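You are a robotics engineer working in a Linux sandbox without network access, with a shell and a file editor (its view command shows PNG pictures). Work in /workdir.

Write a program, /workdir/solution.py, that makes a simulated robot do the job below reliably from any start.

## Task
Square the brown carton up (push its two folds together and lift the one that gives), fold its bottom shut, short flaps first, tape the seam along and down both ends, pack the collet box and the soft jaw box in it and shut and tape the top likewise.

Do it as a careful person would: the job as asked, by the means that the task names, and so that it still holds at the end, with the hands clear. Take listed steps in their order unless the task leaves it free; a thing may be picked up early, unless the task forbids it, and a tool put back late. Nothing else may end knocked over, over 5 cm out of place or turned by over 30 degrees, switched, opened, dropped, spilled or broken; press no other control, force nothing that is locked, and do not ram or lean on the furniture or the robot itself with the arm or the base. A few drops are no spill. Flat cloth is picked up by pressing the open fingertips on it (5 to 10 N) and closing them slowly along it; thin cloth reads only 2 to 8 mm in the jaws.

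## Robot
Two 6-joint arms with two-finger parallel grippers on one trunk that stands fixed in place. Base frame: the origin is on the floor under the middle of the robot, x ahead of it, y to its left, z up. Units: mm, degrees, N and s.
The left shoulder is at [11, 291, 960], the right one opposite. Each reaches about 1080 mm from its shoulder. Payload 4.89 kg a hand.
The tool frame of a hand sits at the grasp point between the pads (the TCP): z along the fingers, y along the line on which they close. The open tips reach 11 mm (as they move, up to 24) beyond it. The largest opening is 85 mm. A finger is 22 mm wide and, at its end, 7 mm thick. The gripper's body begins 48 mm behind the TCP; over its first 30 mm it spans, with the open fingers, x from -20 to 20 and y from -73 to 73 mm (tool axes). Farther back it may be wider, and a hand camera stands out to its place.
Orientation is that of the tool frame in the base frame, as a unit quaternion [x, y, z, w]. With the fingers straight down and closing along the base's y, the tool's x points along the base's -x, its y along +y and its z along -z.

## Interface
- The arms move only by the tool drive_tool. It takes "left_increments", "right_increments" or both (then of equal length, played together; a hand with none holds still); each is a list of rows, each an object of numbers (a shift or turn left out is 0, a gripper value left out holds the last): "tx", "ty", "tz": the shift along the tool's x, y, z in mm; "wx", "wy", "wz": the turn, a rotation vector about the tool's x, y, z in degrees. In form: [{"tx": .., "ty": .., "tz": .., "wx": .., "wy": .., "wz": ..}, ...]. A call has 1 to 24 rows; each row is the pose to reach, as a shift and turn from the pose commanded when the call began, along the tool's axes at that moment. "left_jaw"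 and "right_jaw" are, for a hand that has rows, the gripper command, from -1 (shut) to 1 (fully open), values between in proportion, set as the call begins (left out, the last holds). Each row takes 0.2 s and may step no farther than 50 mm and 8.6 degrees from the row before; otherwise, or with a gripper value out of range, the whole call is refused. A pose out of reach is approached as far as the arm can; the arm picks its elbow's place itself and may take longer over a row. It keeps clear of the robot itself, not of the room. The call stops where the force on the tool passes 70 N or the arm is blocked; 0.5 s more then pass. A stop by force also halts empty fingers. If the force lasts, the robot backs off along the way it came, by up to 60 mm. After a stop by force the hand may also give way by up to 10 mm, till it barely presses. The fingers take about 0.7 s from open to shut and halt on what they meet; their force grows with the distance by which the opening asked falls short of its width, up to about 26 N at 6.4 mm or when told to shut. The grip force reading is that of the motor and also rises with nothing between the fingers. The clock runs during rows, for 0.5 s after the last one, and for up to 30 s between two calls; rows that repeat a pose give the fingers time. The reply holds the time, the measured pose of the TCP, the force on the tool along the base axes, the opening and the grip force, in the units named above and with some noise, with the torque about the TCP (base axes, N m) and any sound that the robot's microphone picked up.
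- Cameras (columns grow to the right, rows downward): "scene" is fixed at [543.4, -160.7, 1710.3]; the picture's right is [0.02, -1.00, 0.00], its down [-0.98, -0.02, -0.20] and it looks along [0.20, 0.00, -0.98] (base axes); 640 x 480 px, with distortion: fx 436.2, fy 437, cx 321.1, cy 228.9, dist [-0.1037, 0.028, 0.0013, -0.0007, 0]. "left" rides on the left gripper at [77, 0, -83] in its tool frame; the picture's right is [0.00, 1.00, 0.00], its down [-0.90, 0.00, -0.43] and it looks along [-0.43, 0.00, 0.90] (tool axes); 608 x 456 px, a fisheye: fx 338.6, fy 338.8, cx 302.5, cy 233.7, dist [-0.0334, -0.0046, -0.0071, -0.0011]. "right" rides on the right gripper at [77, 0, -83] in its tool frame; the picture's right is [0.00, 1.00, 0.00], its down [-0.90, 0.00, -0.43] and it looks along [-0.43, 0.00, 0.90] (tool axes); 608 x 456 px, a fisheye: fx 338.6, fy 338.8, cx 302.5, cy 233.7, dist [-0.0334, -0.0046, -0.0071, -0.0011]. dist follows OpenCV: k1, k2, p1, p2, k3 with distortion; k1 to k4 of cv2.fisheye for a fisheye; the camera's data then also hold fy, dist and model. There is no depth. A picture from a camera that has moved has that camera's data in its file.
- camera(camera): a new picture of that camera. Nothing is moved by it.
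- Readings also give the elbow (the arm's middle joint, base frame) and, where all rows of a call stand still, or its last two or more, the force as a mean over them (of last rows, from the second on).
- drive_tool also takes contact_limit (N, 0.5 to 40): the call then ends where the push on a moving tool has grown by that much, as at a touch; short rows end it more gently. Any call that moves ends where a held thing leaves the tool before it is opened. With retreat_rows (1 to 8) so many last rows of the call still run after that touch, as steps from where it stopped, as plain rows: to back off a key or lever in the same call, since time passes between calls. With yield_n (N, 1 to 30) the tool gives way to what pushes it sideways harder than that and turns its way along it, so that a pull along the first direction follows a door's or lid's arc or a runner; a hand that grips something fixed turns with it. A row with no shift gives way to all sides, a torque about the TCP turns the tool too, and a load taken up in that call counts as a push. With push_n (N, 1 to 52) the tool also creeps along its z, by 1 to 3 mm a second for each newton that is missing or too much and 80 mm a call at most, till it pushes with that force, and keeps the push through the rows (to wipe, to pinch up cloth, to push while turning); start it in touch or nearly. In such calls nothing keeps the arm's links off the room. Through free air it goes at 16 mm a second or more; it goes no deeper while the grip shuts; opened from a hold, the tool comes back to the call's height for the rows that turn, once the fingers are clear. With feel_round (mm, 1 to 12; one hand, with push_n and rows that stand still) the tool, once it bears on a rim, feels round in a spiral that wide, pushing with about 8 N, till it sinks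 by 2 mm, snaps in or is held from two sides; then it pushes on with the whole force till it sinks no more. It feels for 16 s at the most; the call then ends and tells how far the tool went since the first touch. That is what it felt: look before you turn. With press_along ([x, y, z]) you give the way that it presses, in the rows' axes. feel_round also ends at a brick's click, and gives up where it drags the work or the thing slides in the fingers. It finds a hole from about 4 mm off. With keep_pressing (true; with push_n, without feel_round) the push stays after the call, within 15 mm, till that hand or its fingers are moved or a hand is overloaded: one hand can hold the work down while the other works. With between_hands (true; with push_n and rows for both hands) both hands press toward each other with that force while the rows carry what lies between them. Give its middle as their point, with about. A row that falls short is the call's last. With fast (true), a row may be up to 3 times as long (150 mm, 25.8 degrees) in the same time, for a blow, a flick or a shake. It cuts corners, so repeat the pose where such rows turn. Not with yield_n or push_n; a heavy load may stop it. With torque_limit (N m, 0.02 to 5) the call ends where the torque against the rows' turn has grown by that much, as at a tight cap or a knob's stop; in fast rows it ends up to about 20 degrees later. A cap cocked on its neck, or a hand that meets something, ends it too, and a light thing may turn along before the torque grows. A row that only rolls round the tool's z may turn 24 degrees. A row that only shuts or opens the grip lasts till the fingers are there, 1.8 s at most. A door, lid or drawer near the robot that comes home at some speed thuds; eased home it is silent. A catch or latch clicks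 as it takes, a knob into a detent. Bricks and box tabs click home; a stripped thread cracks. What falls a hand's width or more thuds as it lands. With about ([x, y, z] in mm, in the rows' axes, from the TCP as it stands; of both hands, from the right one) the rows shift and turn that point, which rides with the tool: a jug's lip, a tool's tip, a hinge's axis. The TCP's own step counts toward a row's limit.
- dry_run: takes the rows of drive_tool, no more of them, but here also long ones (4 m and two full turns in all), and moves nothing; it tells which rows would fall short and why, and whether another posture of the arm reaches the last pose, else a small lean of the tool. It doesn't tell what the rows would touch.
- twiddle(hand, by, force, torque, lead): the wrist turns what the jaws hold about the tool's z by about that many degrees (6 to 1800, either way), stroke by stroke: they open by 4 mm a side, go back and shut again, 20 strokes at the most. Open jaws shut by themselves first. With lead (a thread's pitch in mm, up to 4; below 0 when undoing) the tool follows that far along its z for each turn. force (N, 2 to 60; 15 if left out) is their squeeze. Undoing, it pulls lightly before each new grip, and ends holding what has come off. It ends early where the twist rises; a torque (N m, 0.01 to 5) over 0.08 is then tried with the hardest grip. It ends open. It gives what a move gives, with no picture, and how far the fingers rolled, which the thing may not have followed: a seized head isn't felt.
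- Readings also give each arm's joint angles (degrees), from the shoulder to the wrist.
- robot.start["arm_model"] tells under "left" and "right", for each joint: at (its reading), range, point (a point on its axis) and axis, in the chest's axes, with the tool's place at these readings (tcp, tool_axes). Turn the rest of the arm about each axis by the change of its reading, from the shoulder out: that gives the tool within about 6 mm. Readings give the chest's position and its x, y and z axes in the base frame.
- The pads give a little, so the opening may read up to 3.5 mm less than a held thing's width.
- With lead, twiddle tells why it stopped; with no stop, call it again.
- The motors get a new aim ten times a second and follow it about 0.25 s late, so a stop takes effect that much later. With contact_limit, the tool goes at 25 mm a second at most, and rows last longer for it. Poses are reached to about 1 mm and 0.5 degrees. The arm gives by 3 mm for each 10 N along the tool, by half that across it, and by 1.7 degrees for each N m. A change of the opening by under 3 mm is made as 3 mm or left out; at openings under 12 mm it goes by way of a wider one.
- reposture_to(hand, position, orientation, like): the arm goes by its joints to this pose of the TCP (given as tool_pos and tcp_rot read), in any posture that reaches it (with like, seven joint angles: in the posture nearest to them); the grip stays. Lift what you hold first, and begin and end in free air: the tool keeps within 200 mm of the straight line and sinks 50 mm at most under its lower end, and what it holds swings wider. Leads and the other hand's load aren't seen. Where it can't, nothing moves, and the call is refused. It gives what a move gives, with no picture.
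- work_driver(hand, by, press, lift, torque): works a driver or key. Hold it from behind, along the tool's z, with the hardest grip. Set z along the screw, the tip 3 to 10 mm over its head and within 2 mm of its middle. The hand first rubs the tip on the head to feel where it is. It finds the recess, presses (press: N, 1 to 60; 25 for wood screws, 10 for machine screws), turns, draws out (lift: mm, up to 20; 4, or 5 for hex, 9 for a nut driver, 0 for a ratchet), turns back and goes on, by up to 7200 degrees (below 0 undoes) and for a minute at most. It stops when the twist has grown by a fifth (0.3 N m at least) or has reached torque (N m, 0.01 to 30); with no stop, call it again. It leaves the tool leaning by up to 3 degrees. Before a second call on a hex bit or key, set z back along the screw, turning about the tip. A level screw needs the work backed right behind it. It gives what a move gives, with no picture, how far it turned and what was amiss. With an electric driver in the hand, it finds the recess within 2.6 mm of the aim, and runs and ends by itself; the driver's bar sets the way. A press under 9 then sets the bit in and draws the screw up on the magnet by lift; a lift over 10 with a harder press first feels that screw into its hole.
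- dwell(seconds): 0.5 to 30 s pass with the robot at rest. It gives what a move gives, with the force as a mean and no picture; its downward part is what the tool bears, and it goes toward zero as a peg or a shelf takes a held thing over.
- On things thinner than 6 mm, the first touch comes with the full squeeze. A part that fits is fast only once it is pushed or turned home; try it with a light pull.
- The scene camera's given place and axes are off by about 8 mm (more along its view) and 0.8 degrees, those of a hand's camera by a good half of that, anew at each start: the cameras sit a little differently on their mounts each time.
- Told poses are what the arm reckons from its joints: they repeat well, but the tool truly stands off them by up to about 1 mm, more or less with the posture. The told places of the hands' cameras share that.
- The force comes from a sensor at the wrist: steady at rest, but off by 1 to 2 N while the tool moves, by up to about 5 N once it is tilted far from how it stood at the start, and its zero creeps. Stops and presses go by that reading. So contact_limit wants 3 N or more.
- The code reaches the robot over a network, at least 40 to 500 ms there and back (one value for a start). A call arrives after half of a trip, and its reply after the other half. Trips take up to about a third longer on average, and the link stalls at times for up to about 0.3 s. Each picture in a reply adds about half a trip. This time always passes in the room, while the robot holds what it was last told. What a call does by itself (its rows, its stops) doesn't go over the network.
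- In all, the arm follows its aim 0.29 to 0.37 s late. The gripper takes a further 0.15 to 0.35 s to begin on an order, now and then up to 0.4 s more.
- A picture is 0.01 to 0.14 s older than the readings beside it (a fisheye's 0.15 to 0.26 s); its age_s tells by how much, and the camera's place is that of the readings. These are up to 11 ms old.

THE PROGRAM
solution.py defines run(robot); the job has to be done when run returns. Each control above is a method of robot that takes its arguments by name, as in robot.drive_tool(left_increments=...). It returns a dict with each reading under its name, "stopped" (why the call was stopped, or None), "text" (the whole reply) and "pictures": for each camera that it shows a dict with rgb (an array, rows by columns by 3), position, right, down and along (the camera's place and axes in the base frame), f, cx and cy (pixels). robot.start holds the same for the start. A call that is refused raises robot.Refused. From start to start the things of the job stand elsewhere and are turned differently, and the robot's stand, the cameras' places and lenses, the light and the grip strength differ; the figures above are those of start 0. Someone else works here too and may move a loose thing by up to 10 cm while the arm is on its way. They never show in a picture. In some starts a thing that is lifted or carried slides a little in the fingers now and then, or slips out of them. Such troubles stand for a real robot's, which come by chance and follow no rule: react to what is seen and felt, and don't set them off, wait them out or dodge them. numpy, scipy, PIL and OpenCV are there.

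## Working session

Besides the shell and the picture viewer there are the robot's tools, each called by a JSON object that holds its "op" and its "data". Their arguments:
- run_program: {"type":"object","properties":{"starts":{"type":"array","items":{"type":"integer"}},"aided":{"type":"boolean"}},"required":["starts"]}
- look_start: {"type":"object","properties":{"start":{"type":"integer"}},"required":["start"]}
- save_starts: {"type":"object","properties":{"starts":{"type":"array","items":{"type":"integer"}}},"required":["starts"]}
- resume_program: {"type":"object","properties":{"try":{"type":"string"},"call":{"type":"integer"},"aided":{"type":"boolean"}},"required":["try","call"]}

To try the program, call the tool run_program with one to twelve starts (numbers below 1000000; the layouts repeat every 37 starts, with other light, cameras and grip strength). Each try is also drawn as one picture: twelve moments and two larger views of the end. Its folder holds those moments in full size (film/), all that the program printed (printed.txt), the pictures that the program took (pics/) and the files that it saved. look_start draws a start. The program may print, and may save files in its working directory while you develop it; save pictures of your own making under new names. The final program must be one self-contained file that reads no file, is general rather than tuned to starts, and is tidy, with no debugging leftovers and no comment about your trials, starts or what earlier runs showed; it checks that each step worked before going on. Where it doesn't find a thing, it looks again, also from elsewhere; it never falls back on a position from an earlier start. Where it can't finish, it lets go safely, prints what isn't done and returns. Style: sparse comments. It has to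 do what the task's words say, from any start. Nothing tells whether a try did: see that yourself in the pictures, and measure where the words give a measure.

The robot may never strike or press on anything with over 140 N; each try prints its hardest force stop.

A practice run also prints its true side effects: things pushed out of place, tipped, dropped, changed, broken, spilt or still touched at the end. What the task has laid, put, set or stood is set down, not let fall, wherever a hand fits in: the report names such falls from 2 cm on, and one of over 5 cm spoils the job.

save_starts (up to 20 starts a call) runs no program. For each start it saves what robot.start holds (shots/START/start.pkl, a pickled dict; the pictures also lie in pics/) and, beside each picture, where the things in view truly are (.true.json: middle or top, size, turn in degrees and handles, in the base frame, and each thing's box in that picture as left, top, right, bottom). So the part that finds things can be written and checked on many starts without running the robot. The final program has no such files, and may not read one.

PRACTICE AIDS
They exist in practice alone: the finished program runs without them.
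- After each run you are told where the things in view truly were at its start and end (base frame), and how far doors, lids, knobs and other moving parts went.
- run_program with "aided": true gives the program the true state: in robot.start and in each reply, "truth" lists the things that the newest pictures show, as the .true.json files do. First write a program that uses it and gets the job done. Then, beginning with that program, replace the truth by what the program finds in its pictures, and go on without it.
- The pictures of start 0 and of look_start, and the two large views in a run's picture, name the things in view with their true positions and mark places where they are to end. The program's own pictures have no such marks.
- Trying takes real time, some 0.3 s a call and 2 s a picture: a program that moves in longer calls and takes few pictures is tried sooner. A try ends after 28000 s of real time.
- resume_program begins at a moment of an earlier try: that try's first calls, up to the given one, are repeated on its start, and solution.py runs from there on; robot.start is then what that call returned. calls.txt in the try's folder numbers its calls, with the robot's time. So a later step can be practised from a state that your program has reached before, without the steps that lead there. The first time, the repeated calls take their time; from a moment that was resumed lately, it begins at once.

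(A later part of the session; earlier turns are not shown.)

```bash
cd /workdir/dev; cat find.py poses.py run.py final.py dbg.py tail.py plan.py mk.sh mkx.sh
```

```text
# ---------------------------------------------------------------- finding things

CELL = 4.


def overhead(height):
    return level_grid(np.array([760., -40., TABLE + height]), np.eye(3), 680, 760, CELL)


def patches(mask, grid, close, shrink):
    """Outlines in base x, y of the patches of an overhead mask, the largest first."""
    mask = mask.astype(np.uint8)
    for kind, size in ((cv2.MORPH_CLOSE, close), (cv2.MORPH_OPEN, shrink)):
        mask = cv2.morphologyEx(mask, kind, cv2.getStructuringElement(cv2.MORPH_ELLIPSE, (size, size)))
    outlines = [np.float32(c[:, 0] * CELL + grid[0, 0, :2])
                for c in cv2.findContours(mask, cv2.RETR_EXTERNAL, cv2.CHAIN_APPROX_NONE)[0]]
    return sorted(outlines, key=cv2.contourArea, reverse=True)


def rectangles(view, colour, height, least_area):
    """x, y, yaw of the long side, length and width of each patch of a colour."""
    grid = overhead(height)
    for patch in patches(view.sample(view.mask(colour), grid) > .5, grid, 3, 3)[:4]:
        if cv2.contourArea(patch) > least_area:
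            (x, y), (length, width), yaw = cv2.minAreaRect(patch)
            yield (x, y, yaw, length, width) if length > width else (x, y, yaw + 90, width, length)


def flat_carton(p):
    return lying_carton(*p, 2.)


def slot_darkness(view, x, y, yaw):
    """How plainly the slots between the upper flaps show where this pose has them."""
    grid = level_grid(np.array([x, y, TABLE + 12]) + heading(yaw) * (40 - WIDE), level(yaw), 14, 110, 2)
    grid = grid[np.abs(np.arange(-110, 111, 2)) > 60]
    value = view.sample(view.hsv[..., 2], grid)
    return np.mean(np.median(value, axis=1) - value[:, 3:-3].min(1))


def find_flat(view):
    for x, y, yaw, _, _ in rectangles(view, 'card', 10, 35000):
        (x, y, yaw), agree, against = fit([view], flat_carton, [x, y, yaw], [50, 50, 20], 'brown')
        guess = max((x, y, yaw), (x, y, yaw + 180), key=lambda p: slot_darkness(view, *p))
        pose, agree, against = fit([view], flat_carton, guess, [50, 50, 20], 'brown')
        if agree > 30 and against < .45:
            return Carton(pose[:2], wrap(pose[2]))


def find_opened(view):
    """Roughly where the opened carton stands."""
    return next((np.array(r[:2]) for r in rectangles(view, 'brown', 90, 20000)), None)


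def box_inside(view, name, carton):
    """The stretch that a box takes up along the carton's floor, if it shows there."""
    colour, size = BOXES[name]
    grid = level_grid(carton.centre + UP * (size[2] - FLOOR), level(carton.yaw), LONG, WIDE, 2)
    seen = view.sample(view.mask(colour), grid) > .5
    if seen.sum() * 4 > .4 * size[1] * size[2]:
        return np.percentile(np.nonzero(seen)[1], [1, 99]) * 2 - LONG


def tape_shows(view, carton):
    """Whether the tape shows along this hand's half of the seam and down its end."""
    out, across = carton.ways[0] * SIDES[view.name], heading(carton.yaw + carton.corner)
    points = carton.centre + UP * ON_BOTTOM + np.array(
        [out * s for s in range(10, 91, 20)] + [out * (LONG + BOARD) - UP * s for s in (13, 30, 50)])
    saturation = view.sample(view.hsv[..., 1], points[:, None] + np.arange(-56, 57, 2)[:, None] * across)
    beside = np.median(np.hstack([saturation[:, :11], saturation[:, -11:]]), axis=1)
    LOG(None, 'taped', (np.median(saturation[:, 20:-20], axis=1) - beside) * 100)
    return (np.median(saturation[:, 20:-20], axis=1) > beside + .1).all()


def find_box(view, name):
    """x, y, yaw and the size as it lies."""
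    colour, size = BOXES[name]
    for x, y, yaw, _, _ in rectangles(view, colour, 25, 1500):
        fits = [(fit([view], lambda p: box_blocks(*p, s), [x, y, yaw], [50, 50, 20], colour, spacing=5.), s)
                for s in (size, size[[0, 2, 1]])]
        (pose, agree, against), lying = max(fits, key=lambda f: f[0][1] * (1 - f[0][2]) * (1.15 if f[1] is size else 1))
        if agree > 28 and against < .2:
            return pose, lying


def find_gun(view):
    red = list(rectangles(view, 'red', 45, 1800))
    for hub, handle in ((a, b) for a in red for b in red if a[3] < 1.5 * a[4] and b[3] > 1.5 * b[4]):
        way = np.subtract(hub[:2], handle[:2])
        if 90 < np.linalg.norm(way) < 170:
            yaw = np.degrees(np.arctan2(way[1], way[0])) - 13
            guess = np.array(hub[:2]) - (lying_gun(0, 0, yaw)[1] @ HUB)[:2]
            pose, agree, against = fit([view], lambda p: gun_blocks(lying_gun(*p)), [*guess, yaw], [50, 50, 20], 'warm')
            if agree > 18 and against < .3:
                return pose


def find_table(view):
    """The outlines of the table top and of the leaflet that stands on it."""
    grid = overhead(0)
    _, saturation, value = cv2.split(view.sample(view.hsv, grid))
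    blue = (view.sample(view.mask('table'), grid) > .5) & (np.abs(saturation - .43) < .11) & (np.abs(value - .67) < .15)
    top = patches(blue | (view.sample(view.mask('brown'), grid) > .5), grid, 3, 9)
    if top and cv2.contourArea(top[0]) > 1.5e5:
        seen = np.vstack(patches(blue & filled(top[0], grid), grid, 1, 9))
        white = patches((saturation < .2) & (value > .6) & filled(cv2.convexHull(seen), grid), grid, 5, 3)
        return squared_off(seen), cv2.convexHull(white[0]) if white else None


def squared_off(seen):
    """The table's rectangle, from the outline of the part in sight and its front edge."""
    def on_front_edge(R):
        depth = seen @ R[:, 1]
        return (depth < depth.min() + 2 * CELL).sum()
    R = max((level(WORK_YAW + skew)[:2, :2] for skew in range(-20, 21)), key=on_front_edge)
    (left, front), (right, back) = (seen @ R).min(0), (seen @ R).max(0)
    back = min(back, front + TABLE_DEPTH)
    return np.float32(np.array([[left, front], [right, front], [right, back], [left, back]]) @ R.T)


def filled(outline_xy, grid):
    return cv2.fillPoly(np.zeros(grid.shape[:2], np.uint8), [np.int32((outline_xy - grid[0, 0, :2]) / CELL)], 1) > 0


def inside(outline_xy, point):
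    """How far a point lies inside an outline; negative outside."""
    return cv2.pointPolygonTest(outline_xy, (float(point[0]), float(point[1])), True)


# ---------------------------------------------------------------- poses of the hands

WORK_YAW, TURN_YAW = -45., -72.         # how the carton lies for folding and taping, and for turning
BEST_SPOT = np.array([690., -40.])      # where both arms have most room
SET_TIME = 7.       # seconds for a bent crease to take its set
CARRY_SWING = -15.
SPRING = .58        # the share of its bend that a crease keeps


def upright(point, yaw):
    return np.asarray(point, float), leaning(heading(yaw), 0)


HOME = {'left': upright([430, 480, 1050], 180), 'right': upright([430, -520, 1050], 180)}


def above(hand, spot, yaw, height):
    """A reachable pose from which the hand's camera, standing toward `yaw`, looks at the spot."""
    spot = np.array([spot[0], spot[1], 0.])
    toward = unit(SHOULDER * [1, SIDES[hand], 0] - spot)
    for back in range(0, 500, 20):
        pose = upright(spot + toward * back + heading(yaw) * 45 + UP * (TABLE + height), yaw)
        if slack(hand, pose) > 8:
            return pose


def pinch(centre, yaw, swung, gap):
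    """Fingertips on both end walls. The open right hand is swung about the long axis; the shut left one is a pivot."""
    poses = {}
    for h, angle, tip in (('left', CARRY_SWING, TIP), ('right', swung, 19)):
        out, e = SIDES[h] * heading(yaw), UP * cosd(angle) + heading(yaw + 90) * sind(angle)
        poses[h] = placed(centre + out * (LONG + gap), axes(-out * cosd(50) - e * sind(50), out), [-11, 0, tip])
    return poses


def on_flap(hinge, out, fold, R, radius=52., gap=0., face=1):
    """Shut fingertips on the outer (face 1) or inner (-1) face of a flap folded inward by `fold`."""
    along, normal = UP * cosd(fold) - out * sind(fold), (out * cosd(fold) + UP * sind(fold)) * face
    corner = 11 * abs(R[:, 0] @ normal) + 7 * abs(R[:, 1] @ normal)
    away = np.maximum(normal, [-1, -1, 0])
    return placed(hinge + along * radius + normal * (BOARD / 2 + corner) + away * gap, R, [0, 0, TIP])


def paths(steps):
    return {h: [step[h] for step in steps] for h in steps[0]}


def handle_grip(along, lean, depth=1.):
    """The hand's pose in the gun's frame."""
    ahead, _, down = np.eye(3)
    return np.array([along, 18., depth]), axes(down * cosd(lean) + ahead * sind(lean), ahead)


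HANDLE, GRIP_ALONG, GRIP_LEAN, READY_ANGLE = 22., -43., 25., 128.
TAPING_GRIP, END_GRIP = handle_grip(GRIP_ALONG, GRIP_LEAN), handle_grip(-128., 50., -3.)


def gun_upright(roller, way, angle):
    """The gun with its roller at a point, travelling along `way`, the handle raised from it by `angle`."""
    ahead, axle = -(way * cosd(angle) + UP * sind(angle)), np.cross(way, UP)
    return placed(roller, np.column_stack([ahead, np.cross(axle, ahead), axle]), ROLLER)


def run(robot):
    job = Job(robot)
    steps = [('find the things', job.survey), ('make room', job.make_room), ('square the carton', job.square),
             ('stand it bottom up', job.stand_up), ('fold the bottom', job.fold_bottom), ('tape the bottom', job.tape),
             ('turn it over', job.turn_over), ('pack the boxes', job.pack), ('fold the top', job.fold_top),
             ('tape the top', job.tape), ('put the tape gun back', job.finish)]
    for i, (_, step) in enumerate(steps):
        failure = job.attempt(step)
        if failure:
            if job.gun_home is not None and step != job.finish:
                job.attempt(job.finish)
            print(f'Stopped, since {failure}. Not done: ' + ', '.join(name for name, _ in steps[i:]) + '.')
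            return
    print('The carton is packed and taped.')
import re,ast
src=''.join(open('/workdir/dev/'+f).read() for f in ('base.py','vision.py','find.py','poses.py','job.py','run.py'))
out=[l for l in src.split('\n') if not re.match(r'\s*(for view in views: )?(DEBUG|LOG|SAY|keep)\(',l)]
src='\n'.join(out).replace("all([tape_shows(view, self.carton) for view in views])","all(tape_shows(view, self.carton) for view in views)")
ast.parse(src); assert not re.search(r'DEBUG|LOG|SAY|truth',src)
open('/workdir/solution.py','w').write(src); print(len(out),'lines')

# ---- dev only
np.set_printoptions(precision=1,suppress=True,linewidth=200)
NCALL=[0]; _print=print
def log(*a):
    with open('log.txt','a') as f: _print(*a,file=f)
def DEBUG(arms,reply):
    if reply['stopped'] and 'as much as was asked' not in reply['stopped']: log('  STOP t',reply['clock'],reply['stopped'][:70])
    for k in reply:
        if (' hand' in k and not k.startswith('stopped')) or ('heard' in k and reply[k].replace('rip','').strip(', ')): log('  MSG t',reply['clock'],k[:60],str(reply[k])[:170])
def truth(b): return {t['name'].replace('brown carton ','').replace('brown ',''):t for t in b.read.get('truth',[])}
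def angles(b):
    T=truth(b); c=T.get('carton',{})
    if not T: return ''
    return ' '.join(f"{''.join(w[0] for w in k.split())}={t['now']:.0f}" for k,t in sorted(T.items()) if 'now' in t and abs(t['now'])>1.5 and abs(t['now']-90)>1.5 and k not in ('back wall','right wall'))+f" c={c.get('centre')} y={c.get('yaw')} t={c.get('tilt')}".replace('.0','')
def keep(b,tag,pic):
    import pickle
    pickle.dump({'pic':pic,'truth':b.read.get('truth'),'poses':{h:b.pose(h) for h in HANDS},'w':{h:b.width(h) for h in HANDS}},open(f'k{NCALL[0]:03d}_{tag}.pkl','wb')); NCALL[0]+=1
def LOG(job,tag,*a):
    extra=''
    if tag in('carton',) and truth(job.arms):
        T=truth(job.arms); w=[T.get(k,{}).get('centre') for k in ('left wall','right wall')]
        extra=f"| true {(np.array(w[0])+w[1])[:2]/2 if None not in w else ''} {angles(job.arms)}"
    log(tag,f"t{job.arms.read['clock']:.0f} n{job.arms.robot.n}" if job else '',*[np.round(x,2) if isinstance(x,float) else x for x in a],extra)
    if tag=='TROUBLE': _print(tag,job.arms.read['clock'],*a)
def SAY(job,tag):
    b=job.arms; M=level(job.carton.yaw).T
    log(' ',tag,f"t{b.read['clock']:.0f}",'L',M@b.force('left'),'R',M@b.force('right'),angles(b))
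class Counted:
    def __init__(s,r,n): s.r=r; s.n=n; s.start=r.start; s.Refused=r.Refused
    def __getattr__(s,k):
        f=getattr(s.r,k)
        def g(**kw):
            s.n+=1; return f(**kw)
        return g
def run(robot):
    import pickle,traceback
    robot=Counted(robot,0); job=Job(robot); first=0
    if RESUME:
        st=pickle.load(open(RESUME,'rb')); first=st.pop('step'); robot.n=st.pop('calls'); job.arms.aim=st.pop('aim'); job.__dict__.update(st)
        job.carton=job.carton and Carton(*job.carton)
    def mark(i):
        st={k:v for k,v in job.__dict__.items() if k!='arms'}; st.update(step=i,calls=robot.n,aim=job.arms.aim,carton=job.carton and tuple(job.carton))
        pickle.dump(st,open(f's{i}.pkl','wb')); log('==',i,(PLAN+['end'])[i],'call',robot.n)
    for i,step in list(enumerate(PLAN))[first:LAST]:
        mark(i)
        try:
            f=job.attempt(getattr(job,step))
            if f: print('GAVE UP in',step,f); break
        except Exception as e:
            log(traceback.format_exc()); print('GAVE UP in',step,repr(e)); break
    else: mark(i+1); print('all done')
PLAN=['survey','make_room','square','stand_up','fold_bottom','tape','turn_over','pack','fold_top','tape','finish']
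#!/bin/bash
# usage: mk.sh LAST [run-prefix step]
cd /workdir/dev
R=None; if [ -n "$2" ]; then R="'$(ls -d /workdir/runs/$2*)/s$3.pkl'"; python3 -c "import pickle;print('call',pickle.load(open($R,'rb'))['calls'])"; fi
(cat base.py vision.py find.py poses.py job.py dbg.py tail.py; cat plan.py; echo "RESUME=$R; LAST=$1") > ../solution.py; python3 -c "import ast;ast.parse(open('/workdir/solution.py').read())"
#!/bin/bash
# usage: mkx.sh xfile LAST run step
cd /workdir/dev; ./mk.sh $2 $3 $4; cat $1 >> ../solution.py
```

```bash
cd /workdir/dev; sed -n 1,340p job.py
```

```text
# ---------------------------------------------------------------- one pass of the tape gun

class Taping:
    """Gun poses are the roller's place along and above the middle of the seam, and the handle's angle."""

    def __init__(self, job):
        self.job, self.arms = job, job.arms
        self.a, self.v = job.carton.ways
        self.top = job.carton.centre + UP * ON_BOTTOM
        self.angle = READY_ANGLE

    def gun(self, along, height, angle):
        return compose(gun_upright(self.top + self.a * along + UP * height, -self.a, angle), self.job.gun_grip)

    def roller(self):
        gun = compose(self.arms.pose('right'), inverse(self.job.gun_grip))
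        return np.array([self.a, self.v, UP]) @ (gun[0] + gun[1] @ ROLLER - self.top)

    def move(self, *points, step=8, **options):
        self.angle = points[-1][2]
        done = self.arms.move(right=[self.gun(*p) for p in points], step=step, twist=5, carrying=['right'], **options)
        SAY(self.job, f"{np.array(points[-1])} {self.roller()} w{self.arms.width('right')} {self.arms.heard[-30:]}")
        if not self.job.holds_gun():
            raise Trouble('the tape gun slipped out')
        return done

    def bear_on_end(self, side, height, angle, hold):
        """Feels for an end wall and presses the roller on it. Returns where it touches and where to keep it."""
        self.arms.tare('right')
        if self.move((side * 102, height, angle), contact_limit=4):
            raise Trouble('the roller did not meet the end of the carton')
        wall = self.roller()[0]
        for depth in (3.5, 4.7, 6):
            self.move((wall - side * depth, height, angle), left=hold, step=3)
            if side * self.arms.force('right') @ self.a > 4:
                break
        return wall, wall - side * depth

    def up_right_end(self):
        hold = placed(self.top - self.a * 65 - UP * 4, leaning(-self.a, 25), [11, 0, 18])
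        self.arms.come_down(self.top[2] + 90, {'left': 62}, left=shifted(hold, UP * 55))
        self.arms.move(left=hold, step=6)
        self.move((135, -46, 135), step=20)
        wall, x = self.bear_on_end(1, -46, 135, hold)
        self.move((x, -12, 135))
        self.move((wall - 1.5, -5.5, 110), (wall - 1.5, 2, 90), (wall - 4.5, 6.5, 75), (wall - 10.5, 8, 68),
                  (82, 7, 66), (45, 7, 66))
        return wall - LONG - 15

    def along_seam(self, middle):
        """The left hand makes way and holds the carton at its far edge. Returns its pose there."""
        arms, a = self.arms, self.a
        hold = placed(self.top - a * 40 + self.v * 58 - UP * 5, leaning(self.v, 40), [11, 0, TIP])
        lifted = shifted(arms.aim['left'], UP * 30)
        off, over = shifted(lifted, UP * 20 - a * 30), shifted(hold, UP * 45 - a * 30)
        arms.move(left=[lifted, off] + swing('left', off, over) + [shifted(hold, UP * 30)], jaws={'left': 0})
        self.job.see_grip()
        self.move((45, 7, 66), left=hold)
        self.move((0, 7, 62), (-50, 7, 55), (middle - 97, 7, 45))
        self.move((middle - 113, 9, 40), (middle - 125, 2, 32), (middle - 125, -7, 24))
        return hold

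    def down_left_end(self, hold):
        self.job.see_grip()
        wall, _ = self.bear_on_end(-1, -7, 24, hold)
        self.move((wall - 7, -7, 24), (wall - 7, -22, 24))      # the roller would catch on the wall's upper edge
        wall, x = self.bear_on_end(-1, -22, 24, hold)
        self.move((x, -49, 24))
        self.arms.heard = ''
        for angle, gap in ((56, .5), (60, -1), (63, -2)):       # tips the blade onto the wall
            if 'snap' not in self.arms.heard:
                self.move((wall - gap, -45, 44), (wall - gap, -45, angle))

    def leave(self):
        self.arms.settle('left')
        self.arms.move(left=shifted(self.arms.aim['left'], UP * 35), step=10)
        if self.job.holds_gun():
            x, _, height = self.roller()
            x += 30 * np.sign(x) * (height < 0)
            angle = np.clip(self.angle, 50, READY_ANGLE)
            over = [(0, 45, 75)] if x < 0 else []
            self.move((x, height, self.angle), (x, 45, angle), *over, (220, 45, READY_ANGLE), step=35)

    def run(self):
        try:
            self.down_left_end(self.along_seam(self.up_right_end()))
        finally:
            self.leave()


# ---------------------------------------------------------------- the job

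class Job:
    def __init__(self, robot):
        self.arms = Arms(robot)
        self.mounts = {camera: np.zeros(6) for camera in ('scene',) + HANDS}
        self.carton = self.table = self.leaflet = self.spot = None
        self.boxes, self.packed, self.box_grip = {}, {}, None
        self.gun = self.gun_home = self.gun_grip = None

    # ------------------------------------------------------------ looking

    def view(self, camera):
        return View(camera, self.arms.picture(camera), self.mounts)

    def passing(self):
        """A height at which the empty hands pass over the carton."""
        return max(self.carton.top + 45 if self.carton else 0, TABLE + 210)

    def view_from(self, hand, pose):
        self.arms.travel(self.passing(), jaws={hand: 85}, **{hand: pose})
        self.arms.wait()
        return self.view(hand)

    def go_home(self, *hands):
        away = [h for h in hands if np.linalg.norm(self.arms.aim[h][0] - HOME[h][0]) > 10]
        if away:
            self.arms.travel(self.passing(), jaws={h: 85 for h in away}, **{h: HOME[h] for h in away})

    def search(self, finder, what, hands=HANDS):
        """Looks from above, then with the hands from several places."""
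        self.go_home(*hands)
        found = finder(self.view('scene'))
        for hand in hands:
            spots = ((950, -400), (900, -150), (700, -250)) if hand == 'right' else ((600, 250), (550, 0), (750, 50))
            for spot in spots:
                if found is None:
                    self.go_home(*(h for h in hands if h != hand))
                    found = finder(self.view_from(hand, above(hand, spot, 200, 330)))
        if found is None:
            raise Trouble(f'the {what} is not in sight')
        return found

    def calibrate(self):
        """Finds the cameras' true mounts from views of the flat carton."""
        self.mounts.update({camera: np.zeros(6) for camera in self.mounts})
        guess = self.search(find_flat, 'carton')
        views = []
        for hand, yaws in (('left', (135, 225, 315)), ('right', (225, 135, 45))):
            views += [self.view_from(hand, above(hand, guess.xy, yaw, 190)) for yaw in yaws]
            self.go_home(hand)
        views.append(self.view('scene'))
        pose, agree, against = fit(views, flat_carton, [*guess.xy, guess.yaw], [50, 50, 20], 'brown', cameras=tuple(self.mounts))
        LOG(self, 'calibrate', pose, agree, against)
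        if agree < 300 or against > .06:
            raise Trouble('the views of the carton disagree')
        self.carton = Carton(pose[:2], pose[2])
        return views[-1]

    def survey(self):
        scene = self.calibrate()
        self.table, self.leaflet = find_table(scene) or self.search(find_table, 'table')
        for name in BOXES:
            self.boxes[name] = find_box(scene, name) or self.search(lambda view: find_box(view, name), name)
        self.gun = find_gun(scene)
        if self.gun is None:
            self.gun = self.search(find_gun, 'tape gun')
        self.spot = self.work_spot()
        LOG(self, 'survey', self.spot, self.gun)

    def from_leaflet(self, point):
        return 1e3 if self.leaflet is None else -inside(self.leaflet, point)

    def work_spot(self):
        a, v = level(WORK_YAW)[:2, :2].T
        gun = np.array([compose(lying_gun(*self.gun), (np.array([x, y, 0.]), np.eye(3)))[0][:2]
                        for x, y in ((-150, 8), (-80, 8), (0, -50), (38, -64), (76, -50), (141, 40))])

        def cost(p):
            beside = (gun - p)[np.abs((gun - p) @ v) < 140] @ a
            lacks = (135 - inside(self.table, p), 245 - self.from_leaflet(p), 300 - beside.min(initial=1e3),
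                     np.linalg.norm(p + a * 150 - SHOULDER[:2]) - 800)
            return np.linalg.norm(p - BEST_SPOT) + np.maximum(lacks, 0) @ [12, 6, 6, 3]
        return min((BEST_SPOT + a * i + v * j for i in range(-160, 61, 10) for j in range(-200, 101, 5)), key=cost)

    def end_views(self, hands, over):
        poses = {}
        for h in hands:
            out = SIDES[h] * self.carton.ways[0]
            options = [(np.array([*self.carton.xy, over]) + out * (175 - 5 * k), leaning(out, 12 - k)) for k in range(13)]
            poses[h] = next((pose for pose in options if slack(h, pose) > 6), options[-1])
        self.arms.travel(over, jaws={h: 85 for h in hands}, **poses)
        self.arms.wait()
        return [self.view(h) for h in hands]

    def see_carton(self, hands=HANDS, others=()):
        """Fits the opened carton, as it should be or as one of the `others`, to views of its ends."""
        def best(fits):
            return max(fits, key=lambda f: f[1] * (1 - 1.5 * f[2]))

        guesses = [self.carton, *others]
        for attempt in range(4):
            views = self.end_views(hands, max(g.top for g in guesses) + 45)
            carton, agree, against = best(g.fitted(views) for g in guesses)
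            if agree < 30 * len(views) or against > .2:
                LOG(self, 'poor', carton.xy, carton.yaw, agree, against)
                near = best(guesses[0]._replace(xy=self.carton.xy + [i, j]).fitted(views, 20.)
                            for i in range(-80, 81, 40) for j in range(-80, 81, 40))[0]
                carton, agree, against = best([(carton, agree, against)] + [g._replace(xy=near.xy, yaw=near.yaw).fitted(views) for g in guesses])
            LOG(self, 'carton', carton.turns, np.array([*carton.xy, carton.yaw, carton.corner, *carton.upper]), agree, against)
            if agree >= 30 * len(views) and against <= .3:
                moved, self.carton = np.linalg.norm(carton.xy - self.carton.xy), carton
                if moved < 60:
                    return views
            elif attempt:
                self.carton = self.carton._replace(xy=self.search(find_opened, 'carton', hands))
            guesses = [g._replace(xy=self.carton.xy, yaw=self.carton.yaw) for g in guesses]
        raise Trouble('the carton is not as it should be')

    # ------------------------------------------------------------ the boxes

    def see_box(self, name):
        for attempt in range(3):
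            found = find_box(self.view_from('left', above('left', self.boxes[name][0], 225 - 45 * attempt, 170)), name)
            LOG(self, name, found, truth(self.arms).get(name, {}).get('centre'))
            if found:
                self.boxes[name] = found
                return
            self.boxes[name] = self.search(lambda view: find_box(view, name), name)
        raise Trouble(f'the {name} is not seen from near')

    def take_box(self, name):
        """Lifts a box by its middle, a little off the table. Returns the hand's pose where it took it."""
        arms = self.arms
        for _ in range(4):
            self.see_box(name)
            (x, y, yaw), size = self.boxes[name]
            grips = [upright(np.array([x, y, TABLE + size[2] - 3]) - heading(way) * 8, way) for way in (yaw, yaw + 180)]
            grip = max(grips, key=lambda g: min(slack('left', g), 25) + min(self.from_leaflet(g[0] + g[1][:, 0] * 100), 50))
            arms.travel(TABLE + 110, jaws={'left': size[1] + 16}, left=backed(grip, 40))
            if arms.move(left=grip, step=10, contact_limit=6):
                arms.grip(5, left=0)
                self.box_grip = grip
                arms.move(left=backed(grip, 48), step=15)
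                SAY(self, f"took {arms.width('left')}")
                if abs(arms.width('left') - size[1] + 1.5) < 5:
                    return grip
                self.set_down(grip, 85)
            arms.move(left=backed(grip, 90))
        raise Trouble(f'the {name} could not be taken')

    def set_down(self, pose, opening):
        """Lowers what the left hand holds till it bears, and lets go."""
        self.arms.move(left=shifted(pose, -UP * 8), step=4, contact_limit=4)
        self.arms.grip(4, left=opening)
        self.box_grip = None

    def put_back(self):
        """Returns a box that is still in the hand to where it was taken."""
        grip, self.box_grip = self.box_grip, None
        if grip is not None and self.arms.width('left') > 25:
            if self.arms.travel(self.passing() + 40, left=backed(grip, 12), carrying=['left']):
                self.set_down(grip, 85)

    def aside(self, point):
        """How far a box at this point would stay clear of the carton's and the hands' room."""
        a, v = level(WORK_YAW)[:2, :2].T
        d = point - self.spot
        start, goal = self.carton.xy, self.spot + a * WIDE
        swept = min(np.linalg.norm(point - start - (goal - start) * s) for s in np.linspace(0, 1, 8))
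        return min(np.linalg.norm(d) - 260, max(min(-385 - d @ a, -1), abs(d @ v) - 135), swept - 265)

    def parking_spot(self, name):
        a, v = level(WORK_YAW)[:2, :2].T
        other = next(pose[:2] for n, (pose, _) in self.boxes.items() if n != name)

        def cost(p):
            lacks = (70 - inside(self.table, p), 70 - inside(self.table, p + v * 100), 115 - self.from_leaflet(p),
                     125 - np.linalg.norm(p - other), 15 - self.aside(p), 10 - slack('left', upright([*p, TABLE + 40], 180)))
            return np.linalg.norm(p - self.boxes[name][0][:2]) + np.maximum(lacks, 0) @ [40, 10, 20, 20, 15, 40]
        return min((self.spot + a * i + v * j for i in range(-520, -150, 15) for j in range(-150, 400, 15)), key=cost)

    def park_box(self, name):
        """Sets a box aside, carrying it low and round the leaflet."""
        arms, v = self.arms, heading(WORK_YAW + 90)
        spot = self.parking_spot(name)
        for _ in range(4):
            grip = self.take_box(name)
            size = self.boxes[name][1]
            down = upright([*(spot + v[:2] * 8), grip[0][2]], WORK_YAW - 90)
            front = 1e4 if self.leaflet is None else (self.leaflet[:, 0] @ v[:2]).min() - 140
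            via = [shifted(pose, v * min(front - pose[0] @ v, 0) + UP * 48) for pose in (grip, down)]
            if arms.move(left=via[:1] + swing('left', *via) + [backed(down, 48), backed(down, 12)],
                         step=35, twist=8, carrying=['left']):
                self.set_down(down, size[1] + 16)
            self.boxes[name] = np.array([*arms.aim['left'][0][:2], WORK_YAW - 90]), size
            arms.move(left=backed(arms.aim['left'], 70))
            self.see_box(name)
            LOG(self, 'parked', name, self.boxes[name][0], spot)
            if self.aside(self.boxes[name][0][:2]) > min(self.aside(spot) - 15, 0):
                return
        raise Trouble(f'the {name} stays in the way')

    def make_room(self):
        self.go_home('right')
        for name in sorted(BOXES, key=lambda n: -self.aside(self.boxes[n][0][:2])):
            if self.aside(self.boxes[name][0][:2]) < 0:
                self.park_box(name)

    # ------------------------------------------------------------ squaring

    def see_flat(self):
        for attempt in range(3):
            found = find_flat(self.view_from('right', above('right', self.carton.xy, 225 - 45 * attempt, 230)))
            self.carton = found or self.search(find_flat, 'carton')
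            if found:
                return
        raise Trouble('the flat carton is not seen from near')

    def slide_flat(self):
        """Drags the flat carton to the work spot under the right fingertips."""
        arms = self.arms
        self.go_home('left')
        for _ in range(5):
            self.see_flat()
            start, yaw = self.carton[:2]
            goal, spin = self.spot + heading(WORK_YAW)[:2] * WIDE, np.clip(wrap(WORK_YAW - yaw), -90, 90)
            LOG(self, 'flat', start, yaw)
            if np.linalg.norm(start - goal) < 15 and abs(spin) < 5:
                return
            way = min((yaw + 90, yaw + 270), key=lambda w: abs(wrap(w + spin / 2 - 190)))
            arms.travel(TABLE + 110, jaws={'right': 85}, right=upright([*start, TABLE + 40], way))
            arms.move(right=upright([*start, TABLE + 12], way), step=4, contact_limit=4)
            z = arms.aim['right'][0][2] - 3
            if z > TABLE + 14:
                arms.move(right=[upright([*(start + (goal - start) * s), z], way + spin * t)
                                 for s, t in ((0, 0), (.7, .2), (1, .6), (1, 1))], step=15, twist=4)
                self.carton = Carton(goal, yaw + spin)
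            SAY(self, f'dragged {z}')
            arms.move(right=backed(arms.aim['right'], 60))
        raise Trouble('the flat carton does not come to the work spot')

    def lift_fold(self):
        """Pushes the two folds together and lifts the right one past the square, since it springs back."""
        arms, corner, a = self.arms, self.carton.corner, self.carton.ways[0]
        foot = np.array([*self.carton.xy, TABLE]) - a * WIDE * cosd(corner)

        def left(s, h=3., lean=0.):
```

```bash
cd /workdir/dev; sed -n 340,720p job.py
```

```text
        def left(s, h=3., lean=0.):
            return placed(foot + a * s + UP * (h + 22 * sind(lean)), leaning(-a, lean), [-11, 0, TIP])

        def right(s, h):
            return placed(foot + a * s + UP * h, leaning(a, 0), [-11, 0, TIP])

        def at(angle, squeeze=0.):
            radius = np.interp(angle, (45, 73), (140, 126))
            return {'left': left(squeeze - LONG, 3, np.interp(angle, (30, 40, 70), (0, 10, 50))),
                    'right': right(99 + radius * cosd(angle) - squeeze, max(radius * sind(angle) - 8 * max(cosd(angle), 0), 2))}

        first = corner if corner > 8 else 0
        beside = at(first, -12)
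        arms.come_down(TABLE + 60 + 2 * WIDE * sind(corner), {h: 0 for h in HANDS}, **beside)
        if not first:
            arms.move(step=5, **paths([at(0, -4), at(0, 14), at(0, 14)]))
            SAY(self, 'squeezed')
            if min(SIDES[h] * arms.force(h) @ a for h in HANDS) < 10:
                arms.move(step=8, **beside)
                return False
        lift = ((6, 14), (9, 12), (13, 8), (20, 4), (30, 2), *((angle, 0) for angle in (40, 50, 60, 70, 80, 90, 105, 120, 125)))
        arms.move(step=7, **paths([at(angle, squeeze) for angle, squeeze in lift if angle > first]))
        SAY(self, 'lifted')
        arms.wait(SET_TIME)
        arms.move(right=[at(angle)['right'] for angle in (110, 95, 85)], step=12)
        arms.move(left=[left(-115, 3, 50), left(-200, 90, 50)], right=[right(140, 130), right(160, 190)], step=12)
        self.carton = self.carton._replace(xy=foot[:2], corner=87.)
        return True

    def square(self):
        for _ in range(4):
            if self.carton.corner < 8:
                self.slide_flat()
            if self.lift_fold():
                xy, a = self.carton.xy, self.carton.ways[0][:2]
                self.see_carton(others=[self.carton._replace(xy=xy + a * WIDE * cosd(c), corner=c) for c in (2, 25, 45, 65)])
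                if abs(self.carton.corner - 90) < 7:
                    return
        raise Trouble('the carton does not stay square')

    # ------------------------------------------------------------ turning

    def handle(self, yaw, turning):
        """Takes the carton between the hands, turns its near side up if asked, and sets it on the work spot."""
        arms, start = self.arms, self.carton
        goal = (start.turned() if turning else start)._replace(xy=self.spot, yaw=yaw)
        first, last = (-55., 35.) if turning else (CARRY_SWING, CARRY_SWING)
        arms.come_down(start.centre[2] + 60, {'left': 0, 'right': 60}, **pinch(start.centre, start.yaw, first, 45))
        arms.move(step=8, **paths([pinch(start.centre, start.yaw, first, gap) for gap in (8, 3, -2, -2)]))
        SAY(self, 'pinched')
        if min(SIDES[h] * arms.force(h) @ start.ways[0] for h in HANDS) < 5:
            arms.move(step=8, **pinch(start.centre, start.yaw, first, 45))
            raise Trouble('the hands do not bear on the carton')
        height = TABLE + 155 if turning else start.centre[2] + 12
        steps = [pinch(np.array([*(start.xy + (goal.xy - start.xy) * s), height]), start.yaw + (yaw - start.yaw) * s,
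                       first + (last - first) * s, -2) for s in np.linspace(0, 1, 16 if turning else 6)]
        if arms.move(step=14, twist=6, carrying=HANDS, **paths(steps + [pinch(goal.centre + UP * 8, yaw, last, -2)])):
            SAY(self, 'carried')
            arms.move(step=4, **pinch(goal.centre - UP, yaw, last, -2))
            arms.move(step=8, **paths([pinch(goal.centre, yaw, last, gap) for gap in (6, 30)]))
        else:
            arms.move(**{h: shifted(arms.aim[h], SIDES[h] * goal.ways[0] * 40) for h in HANDS})
        arms.move(**pinch(goal.centre + UP * 50, yaw, CARRY_SWING, 40))
        self.carton = goal
        self.see_carton(others=[start._replace(xy=goal.xy)] if turning else ())

    def turn_to(self, turns):
        for _ in range(8):
            carton = self.carton
            yaw = TURN_YAW if carton.turns < turns else WORK_YAW
            placed_well = abs(carton.yaw - yaw) < 6 and np.linalg.norm(carton.xy - self.spot) < 25
            if placed_well and carton.turns == turns:
                return
            self.handle(yaw, placed_well)
        raise Trouble('the carton does not stand as it should')

    def stand_up(self):
        self.turn_to(1)

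    def turn_over(self):
        self.turn_to(3)

    # ------------------------------------------------------------ the flaps

    def at_short_flaps(self, fold, gap=0.):
        a, lean = self.carton.ways[0], np.interp(fold, (110, 165), (25, 10))
        return {h: on_flap(self.carton.centre + s * a * (LONG + BOARD / 2) + UP * (HIGH - 3.5), s * a, fold,
                           leaning(s * a, lean), gap=gap) for h, s in SIDES.items()}

    def at_long_flaps(self, fold, gap=0., radius=52., face=1):
        """The right hand at the near flap, the left at the far one."""
        a, v = self.carton.ways
        return {h: on_flap(self.carton.centre - s * v * (WIDE + BOARD / 2) + UP * (HIGH + .5), -s * v, fold,
                           leaning(s * a, 30), radius, gap, face) for h, s in SIDES.items()}

    def bend_flaps(self, at, folds, lead=0, **options):
        """Bends two flaps through the folds, the left hand's ahead by `lead`, and lets the creases take a set."""
        arms = self.arms

        def both(fold, gap=0.):
            return {**at(fold, gap), 'left': at(min(fold + lead, max(folds)), gap)['left']}

        steps = [both(fold) for fold in folds]
        arms.come_down(self.carton.centre[2] + ON_FLAPS + 45, {h: 0 for h in HANDS}, **both(folds[0], 22))
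        bent = arms.move(step=8, **paths(steps), **options) and min(np.linalg.norm(arms.force(h)) for h in HANDS) > 2
        SAY(self, f'bent {bent}')
        if bent:
            arms.wait(SET_TIME)
        reached = int(np.argmin([np.linalg.norm(step['right'][0] - arms.aim['right'][0]) for step in steps]))
        back = [fold for fold in folds[:reached][::-2] if abs(fold) >= .4 * abs(folds[reached])] or folds[:1]
        arms.move(step=15, **paths([at(fold) for fold in back] + [at(back[-1], 25)]))
        return bent

    def expect(self, near=None, short=None, far=None):
        """Looks at the carton, whose flaps should now rest at these folds."""
        before = self.carton
        folds = (near, short, far, short)
        self.carton = before._replace(upper=tuple(old if new is None else new for old, new in zip(before.upper, folds)))
        return self.see_carton(others=[before])

    def tuck(self):
        """The right hand holds both short flaps down while the left creases the far flap over them."""
        arms, centre, (a, v) = self.arms, self.carton.centre, self.carton.ways
        hold = upright(centre - v * 35 + UP * (HIGH + 7), self.carton.yaw - 90)
        corner = centre + v * (WIDE + BOARD / 2) - a * (LONG - 11) + UP * HIGH

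        def on_corner(fold):
            way = UP * cosd(fold) - v * sind(fold)
            return corner + way * 60, axes(a * cosd(40) - way * sind(40), -a * sind(40) - way * cosd(40))

        first = self.carton.upper[2]
        arms.come_down(centre[2] + ON_FLAPS + 45, {'left': 50, 'right': 85},
                       left=backed(on_corner(first), 50), right=backed(hold, 50))
        arms.move(left=on_corner(first), right=hold, step=8)
        arms.grip(4, left=0)
        SAY(self, f"pinched {arms.width('left')}")
        pinched = abs(arms.width('left') - BOARD) < 2
        if pinched:
            arms.move(left=[on_corner(fold) for fold in np.linspace(first, 63, 14)], step=10)
        arms.move(right=backed(hold, 110))
        if pinched:
            arms.wait(SET_TIME)
            arms.move(left=[on_corner(fold) for fold in (55, 45, 35)], step=10)
        arms.grip(left=30)
        arms.move(left=backed(arms.aim['left'], 55), step=15)
        self.expect(short=85, far=33)

    def shut(self, short_fold):
        """Short flaps that cannot be bent far enough to stay flat are tucked under the far flap."""
        for attempt in range(4):
            near, right, far, left = self.carton.upper
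            if min(near, far) > 42:
                return
            if min(right, left) < 55:
                self.bend_flaps(self.at_short_flaps, range(0, short_fold + 1, short_fold // 15))
                self.expect(short=SPRING * short_fold)
                if min(self.carton.upper[1::2]) < 55:
                    continue
            if self.carton.upper[2] < 20 and (attempt or SPRING * short_fold < 85):
                self.tuck()
            near, _, far, _ = self.carton.upper
            lead = 60 if far - near > 15 else 0
            first = int(min(near, far - lead) // 10 * 10)
            if self.bend_flaps(self.at_long_flaps, range(first, 91, 10), lead, contact_limit=16):
                self.expect(52, 89, 52)
            else:
                self.see_carton()
        if min(self.carton.upper) < 42:
            raise Trouble('the flaps do not fold')

    def fold_bottom(self):
        self.shut(150)

    def fold_top(self):
        self.shut(120)      # farther would meet the boxes

    # ------------------------------------------------------------ packing

    def splay(self):
        """Bends the long flaps outward to make room for the hand."""
        for _ in range(3):
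            if max(self.carton.upper[::2]) < -15:
                return
            self.bend_flaps(lambda fold, gap=0.: self.at_long_flaps(fold, gap, 58., -1), range(0, -51, -10))
            self.expect(near=-25, far=-25)
        raise Trouble('the long flaps do not stay open')

    def put_in(self, name):
        """Sets a box down crosswise in the carton, tilted a little to keep the knuckles off the end."""
        arms, centre, (a, v) = self.arms, self.carton.centre, self.carton.ways
        side = -1 if sum(taken.sum() for taken in self.packed.values()) >= 0 else 1
        self.go_home('right')
        self.take_box(name)
        size = self.boxes[name][1]
        middle = centre + a * side * 35 + v * 6 + UP * (size[2] / 2 - FLOOR + 5)
        down = placed(middle, turn(v, -12 * side) @ leaning(-v, 0), [8, 0, size[2] / 2 - 3])
        over = shifted(down, UP * (FLOOR + ON_FLAPS + 15))
        if arms.travel(over[0][2], left=over, carrying=['left']):
            if arms.move(left=shifted(down, UP * 10), step=8, contact_limit=8, carrying=['left']):
                self.set_down(down, size[1] + 14)
        SAY(self, f"put {arms.aim['left'][0] - down[0]}")
        self.put_back()
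        arms.move(left=shifted(arms.aim['left'], UP * (over[0][2] - arms.aim['left'][0][2])), step=20)

    def see_inside(self):
        view = self.view_from('left', above('left', self.carton.xy, self.carton.yaw - 90, 260))
        keep(self.arms, 'inside', view.data)
        stretches = {name: box_inside(view, name, self.carton) for name in BOXES}
        self.packed = {name: stretch for name, stretch in stretches.items() if stretch is not None}
        LOG(self, 'inside', self.packed)

    def pack(self):
        self.splay()
        for _ in range(6):
            self.put_in(next(name for name in BOXES if name not in self.packed))
            self.see_carton()
            self.go_home('right')
            self.see_inside()
            if len(self.packed) == len(BOXES):
                return
        raise Trouble('a box is not in the carton')

    # ------------------------------------------------------------ the tape gun

    def see_gun(self):
        for attempt in range(3):
            found = find_gun(self.view_from('right', above('right', self.gun, 200 + 25 * attempt, 200)))
            if found is not None:
                self.gun = found
                LOG(self, 'gun', found, truth(self.arms).get('red tape gun', {}).get('centre'), truth(self.arms).get('red tape gun', {}).get('yaw'))
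                return
            self.gun = self.search(find_gun, 'tape gun')
        raise Trouble('the tape gun is not seen from near')

    def holds_gun(self):
        return abs(self.arms.width('right') - HANDLE) < 6

    def grip_handle(self, grip):
        arms = self.arms
        arms.travel(TABLE + 130, jaws={'right': 70}, right=shifted(grip, UP * 50))
        if arms.move(right=grip, step=10, contact_limit=6):
            arms.grip(5, right=0)
            if self.holds_gun():
                self.gun_home = self.gun if self.gun_home is None else self.gun_home
                return True
        self.leave_handle()
        return False

    def leave_handle(self):
        self.gun_grip = None
        self.arms.grip(right=70)
        self.arms.move(right=shifted(backed(self.arms.aim['right'], 25), UP * 50))

    def slide_gun(self, goal):
        """Slides the gun on the table by the end of its handle, which the hand reaches from farther off."""
        end = compose(lying_gun(*self.gun), END_GRIP)
        skew = next((s for s in range(0, 41, 4) if slack('right', (end[0], level(-s) @ end[1])) > 8), 40)
        if self.grip_handle((end[0], level(-skew) @ end[1])):
            self.arms.move(right=compose(lying_gun(*goal), END_GRIP), step=12, twist=3)
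            self.leave_handle()
            self.gun = np.array(goal, float)

    def within_reach(self, grip, spare, spread):
        """The pose of the gun, near its home, where the hand reaches this grip."""
        home = self.gun if self.gun_home is None else self.gun_home

        def cost(change):
            pose = home + change
            lacks = spare - slack('right', compose(lying_gun(*pose), grip)), 70 - inside(self.table, pose)
            return np.linalg.norm(change / spread) + np.maximum(lacks, 0).sum()
        return home + min((np.array([x, y, spin], float) for x in range(-160, 1, 10) for y in (-30, 0, 30)
                           for spin in range(-40, 1, 4)), key=cost)

    def gun_path(self, lying):
        """From just off the table to upright beside the carton."""
        a = heading(WORK_YAW)
        lifted = shifted(lying, UP * 60)
        ready = compose(gun_upright(np.array([*self.spot, TABLE + 150]) + a * 220, -a, READY_ANGLE), TAPING_GRIP)
        return [lifted] + swing('right', lifted, ready)

    def see_grip(self):
        """Measures how the gun sits in the hand, from its red hub."""
        view, hand = self.view('right'), self.arms.pose('right')

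        def hub(p):
            return blocks(disc(compose(hand, inverse(handle_grip(*p[:3]))), HUB + [0, p[3], 0], HUB_RADIUS, .1))
        p, agree, against = max((fit([view], hub, [GRIP_ALONG, GRIP_LEAN + droop, 1, 2], [10, 10, .7, 4], 'red', None, spacing=8.)
                                 for droop in (2, 12)), key=lambda f: f[1])
        LOG(self, 'grip', p, agree, against, {k: truth(self.arms).get('red tape gun', {}).get(k) for k in ('yaw', 'tilt')})
        if agree > 12:
            self.gun_grip = handle_grip(*p[:3])
        return agree > 12 and abs(p[0] - GRIP_ALONG) < 20 and abs(p[1] - GRIP_LEAN) < 16

    def take_gun(self):
        for _ in range(8):
            self.see_gun()
            grip = compose(lying_gun(*self.gun), TAPING_GRIP)
            if slack('right', grip) < 10:
                self.slide_gun(self.within_reach(TAPING_GRIP, 25, [50, 50, 30]))
            elif self.grip_handle(grip):
                self.gun_grip = TAPING_GRIP
                if self.arms.move(right=self.gun_path(grip), step=35, twist=8, carrying=['right']):
                    self.arms.wait()
                    if self.see_grip():
                        return
                self.lay_gun_down()
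        raise Trouble('the tape gun could not be taken')

    def lay_gun_down(self):
        arms = self.arms
        lying = compose(lying_gun(*self.gun), self.gun_grip)
        path = self.gun_path(lying)[::-1] + [shifted(lying, UP * 40)]
        if self.holds_gun() and arms.move(right=path, step=35, twist=8, carrying=['right']):
            arms.move(right=shifted(lying, -UP * 3), step=5, contact_limit=12)
            SAY(self, f"laid {arms.aim['right'][0] - lying[0]}")
        self.leave_handle()

    def tape(self):
        for _ in range(3):
            self.take_gun()
            try:
                self.see_carton(('left',))
                Taping(self).run()
            finally:
                self.lay_gun_down()
                views = self.expect(90, 90, 90)
            for view in views: keep(self.arms, 'taped', view.data)
            if all([tape_shows(view, self.carton) for view in views]):
                return
        raise Trouble('the tape does not cover the seam and both ends')

    def return_gun(self):
        for _ in range(4):
            self.see_gun()
            goal = self.within_reach(END_GRIP, 8, [30, 30, 24])
            if np.linalg.norm(self.gun[:2] - goal[:2]) < 15 and abs(wrap(self.gun[2] - goal[2])) < 5:
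                return
            self.slide_gun(goal)
        raise Trouble('the tape gun is not back in its place')

    # ------------------------------------------------------------ the whole

    def withdraw(self):
        """Sets down what the hands hold and takes them out of the way."""
        arms = self.arms
        arms.settle(*HANDS)
        self.put_back()
        if self.gun_grip is not None:
            self.lay_gun_down()
        arms.grip(**{h: arms.width(h) + 12 for h in HANDS})
        for h in HANDS:
            arms.move(**{h: backed(arms.aim[h], 30)}, step=10)
        self.go_home(*HANDS)

    def attempt(self, step):
        """Tries a step up to three times. Returns what stood in the way, or None once it is done."""
        failure = None
        for _ in range(3):
            try:
                if failure and self.carton and self.carton.corner > 8:
                    self.see_carton()
                return step()
            except (Trouble, self.arms.robot.Refused) as trouble:
                LOG(self, 'TROUBLE', trouble)
                failure = str(trouble)
            with suppress(Trouble, self.arms.robot.Refused):
                self.withdraw()
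        return failure

    def finish(self):
        self.return_gun()
        self.go_home(*HANDS)
```

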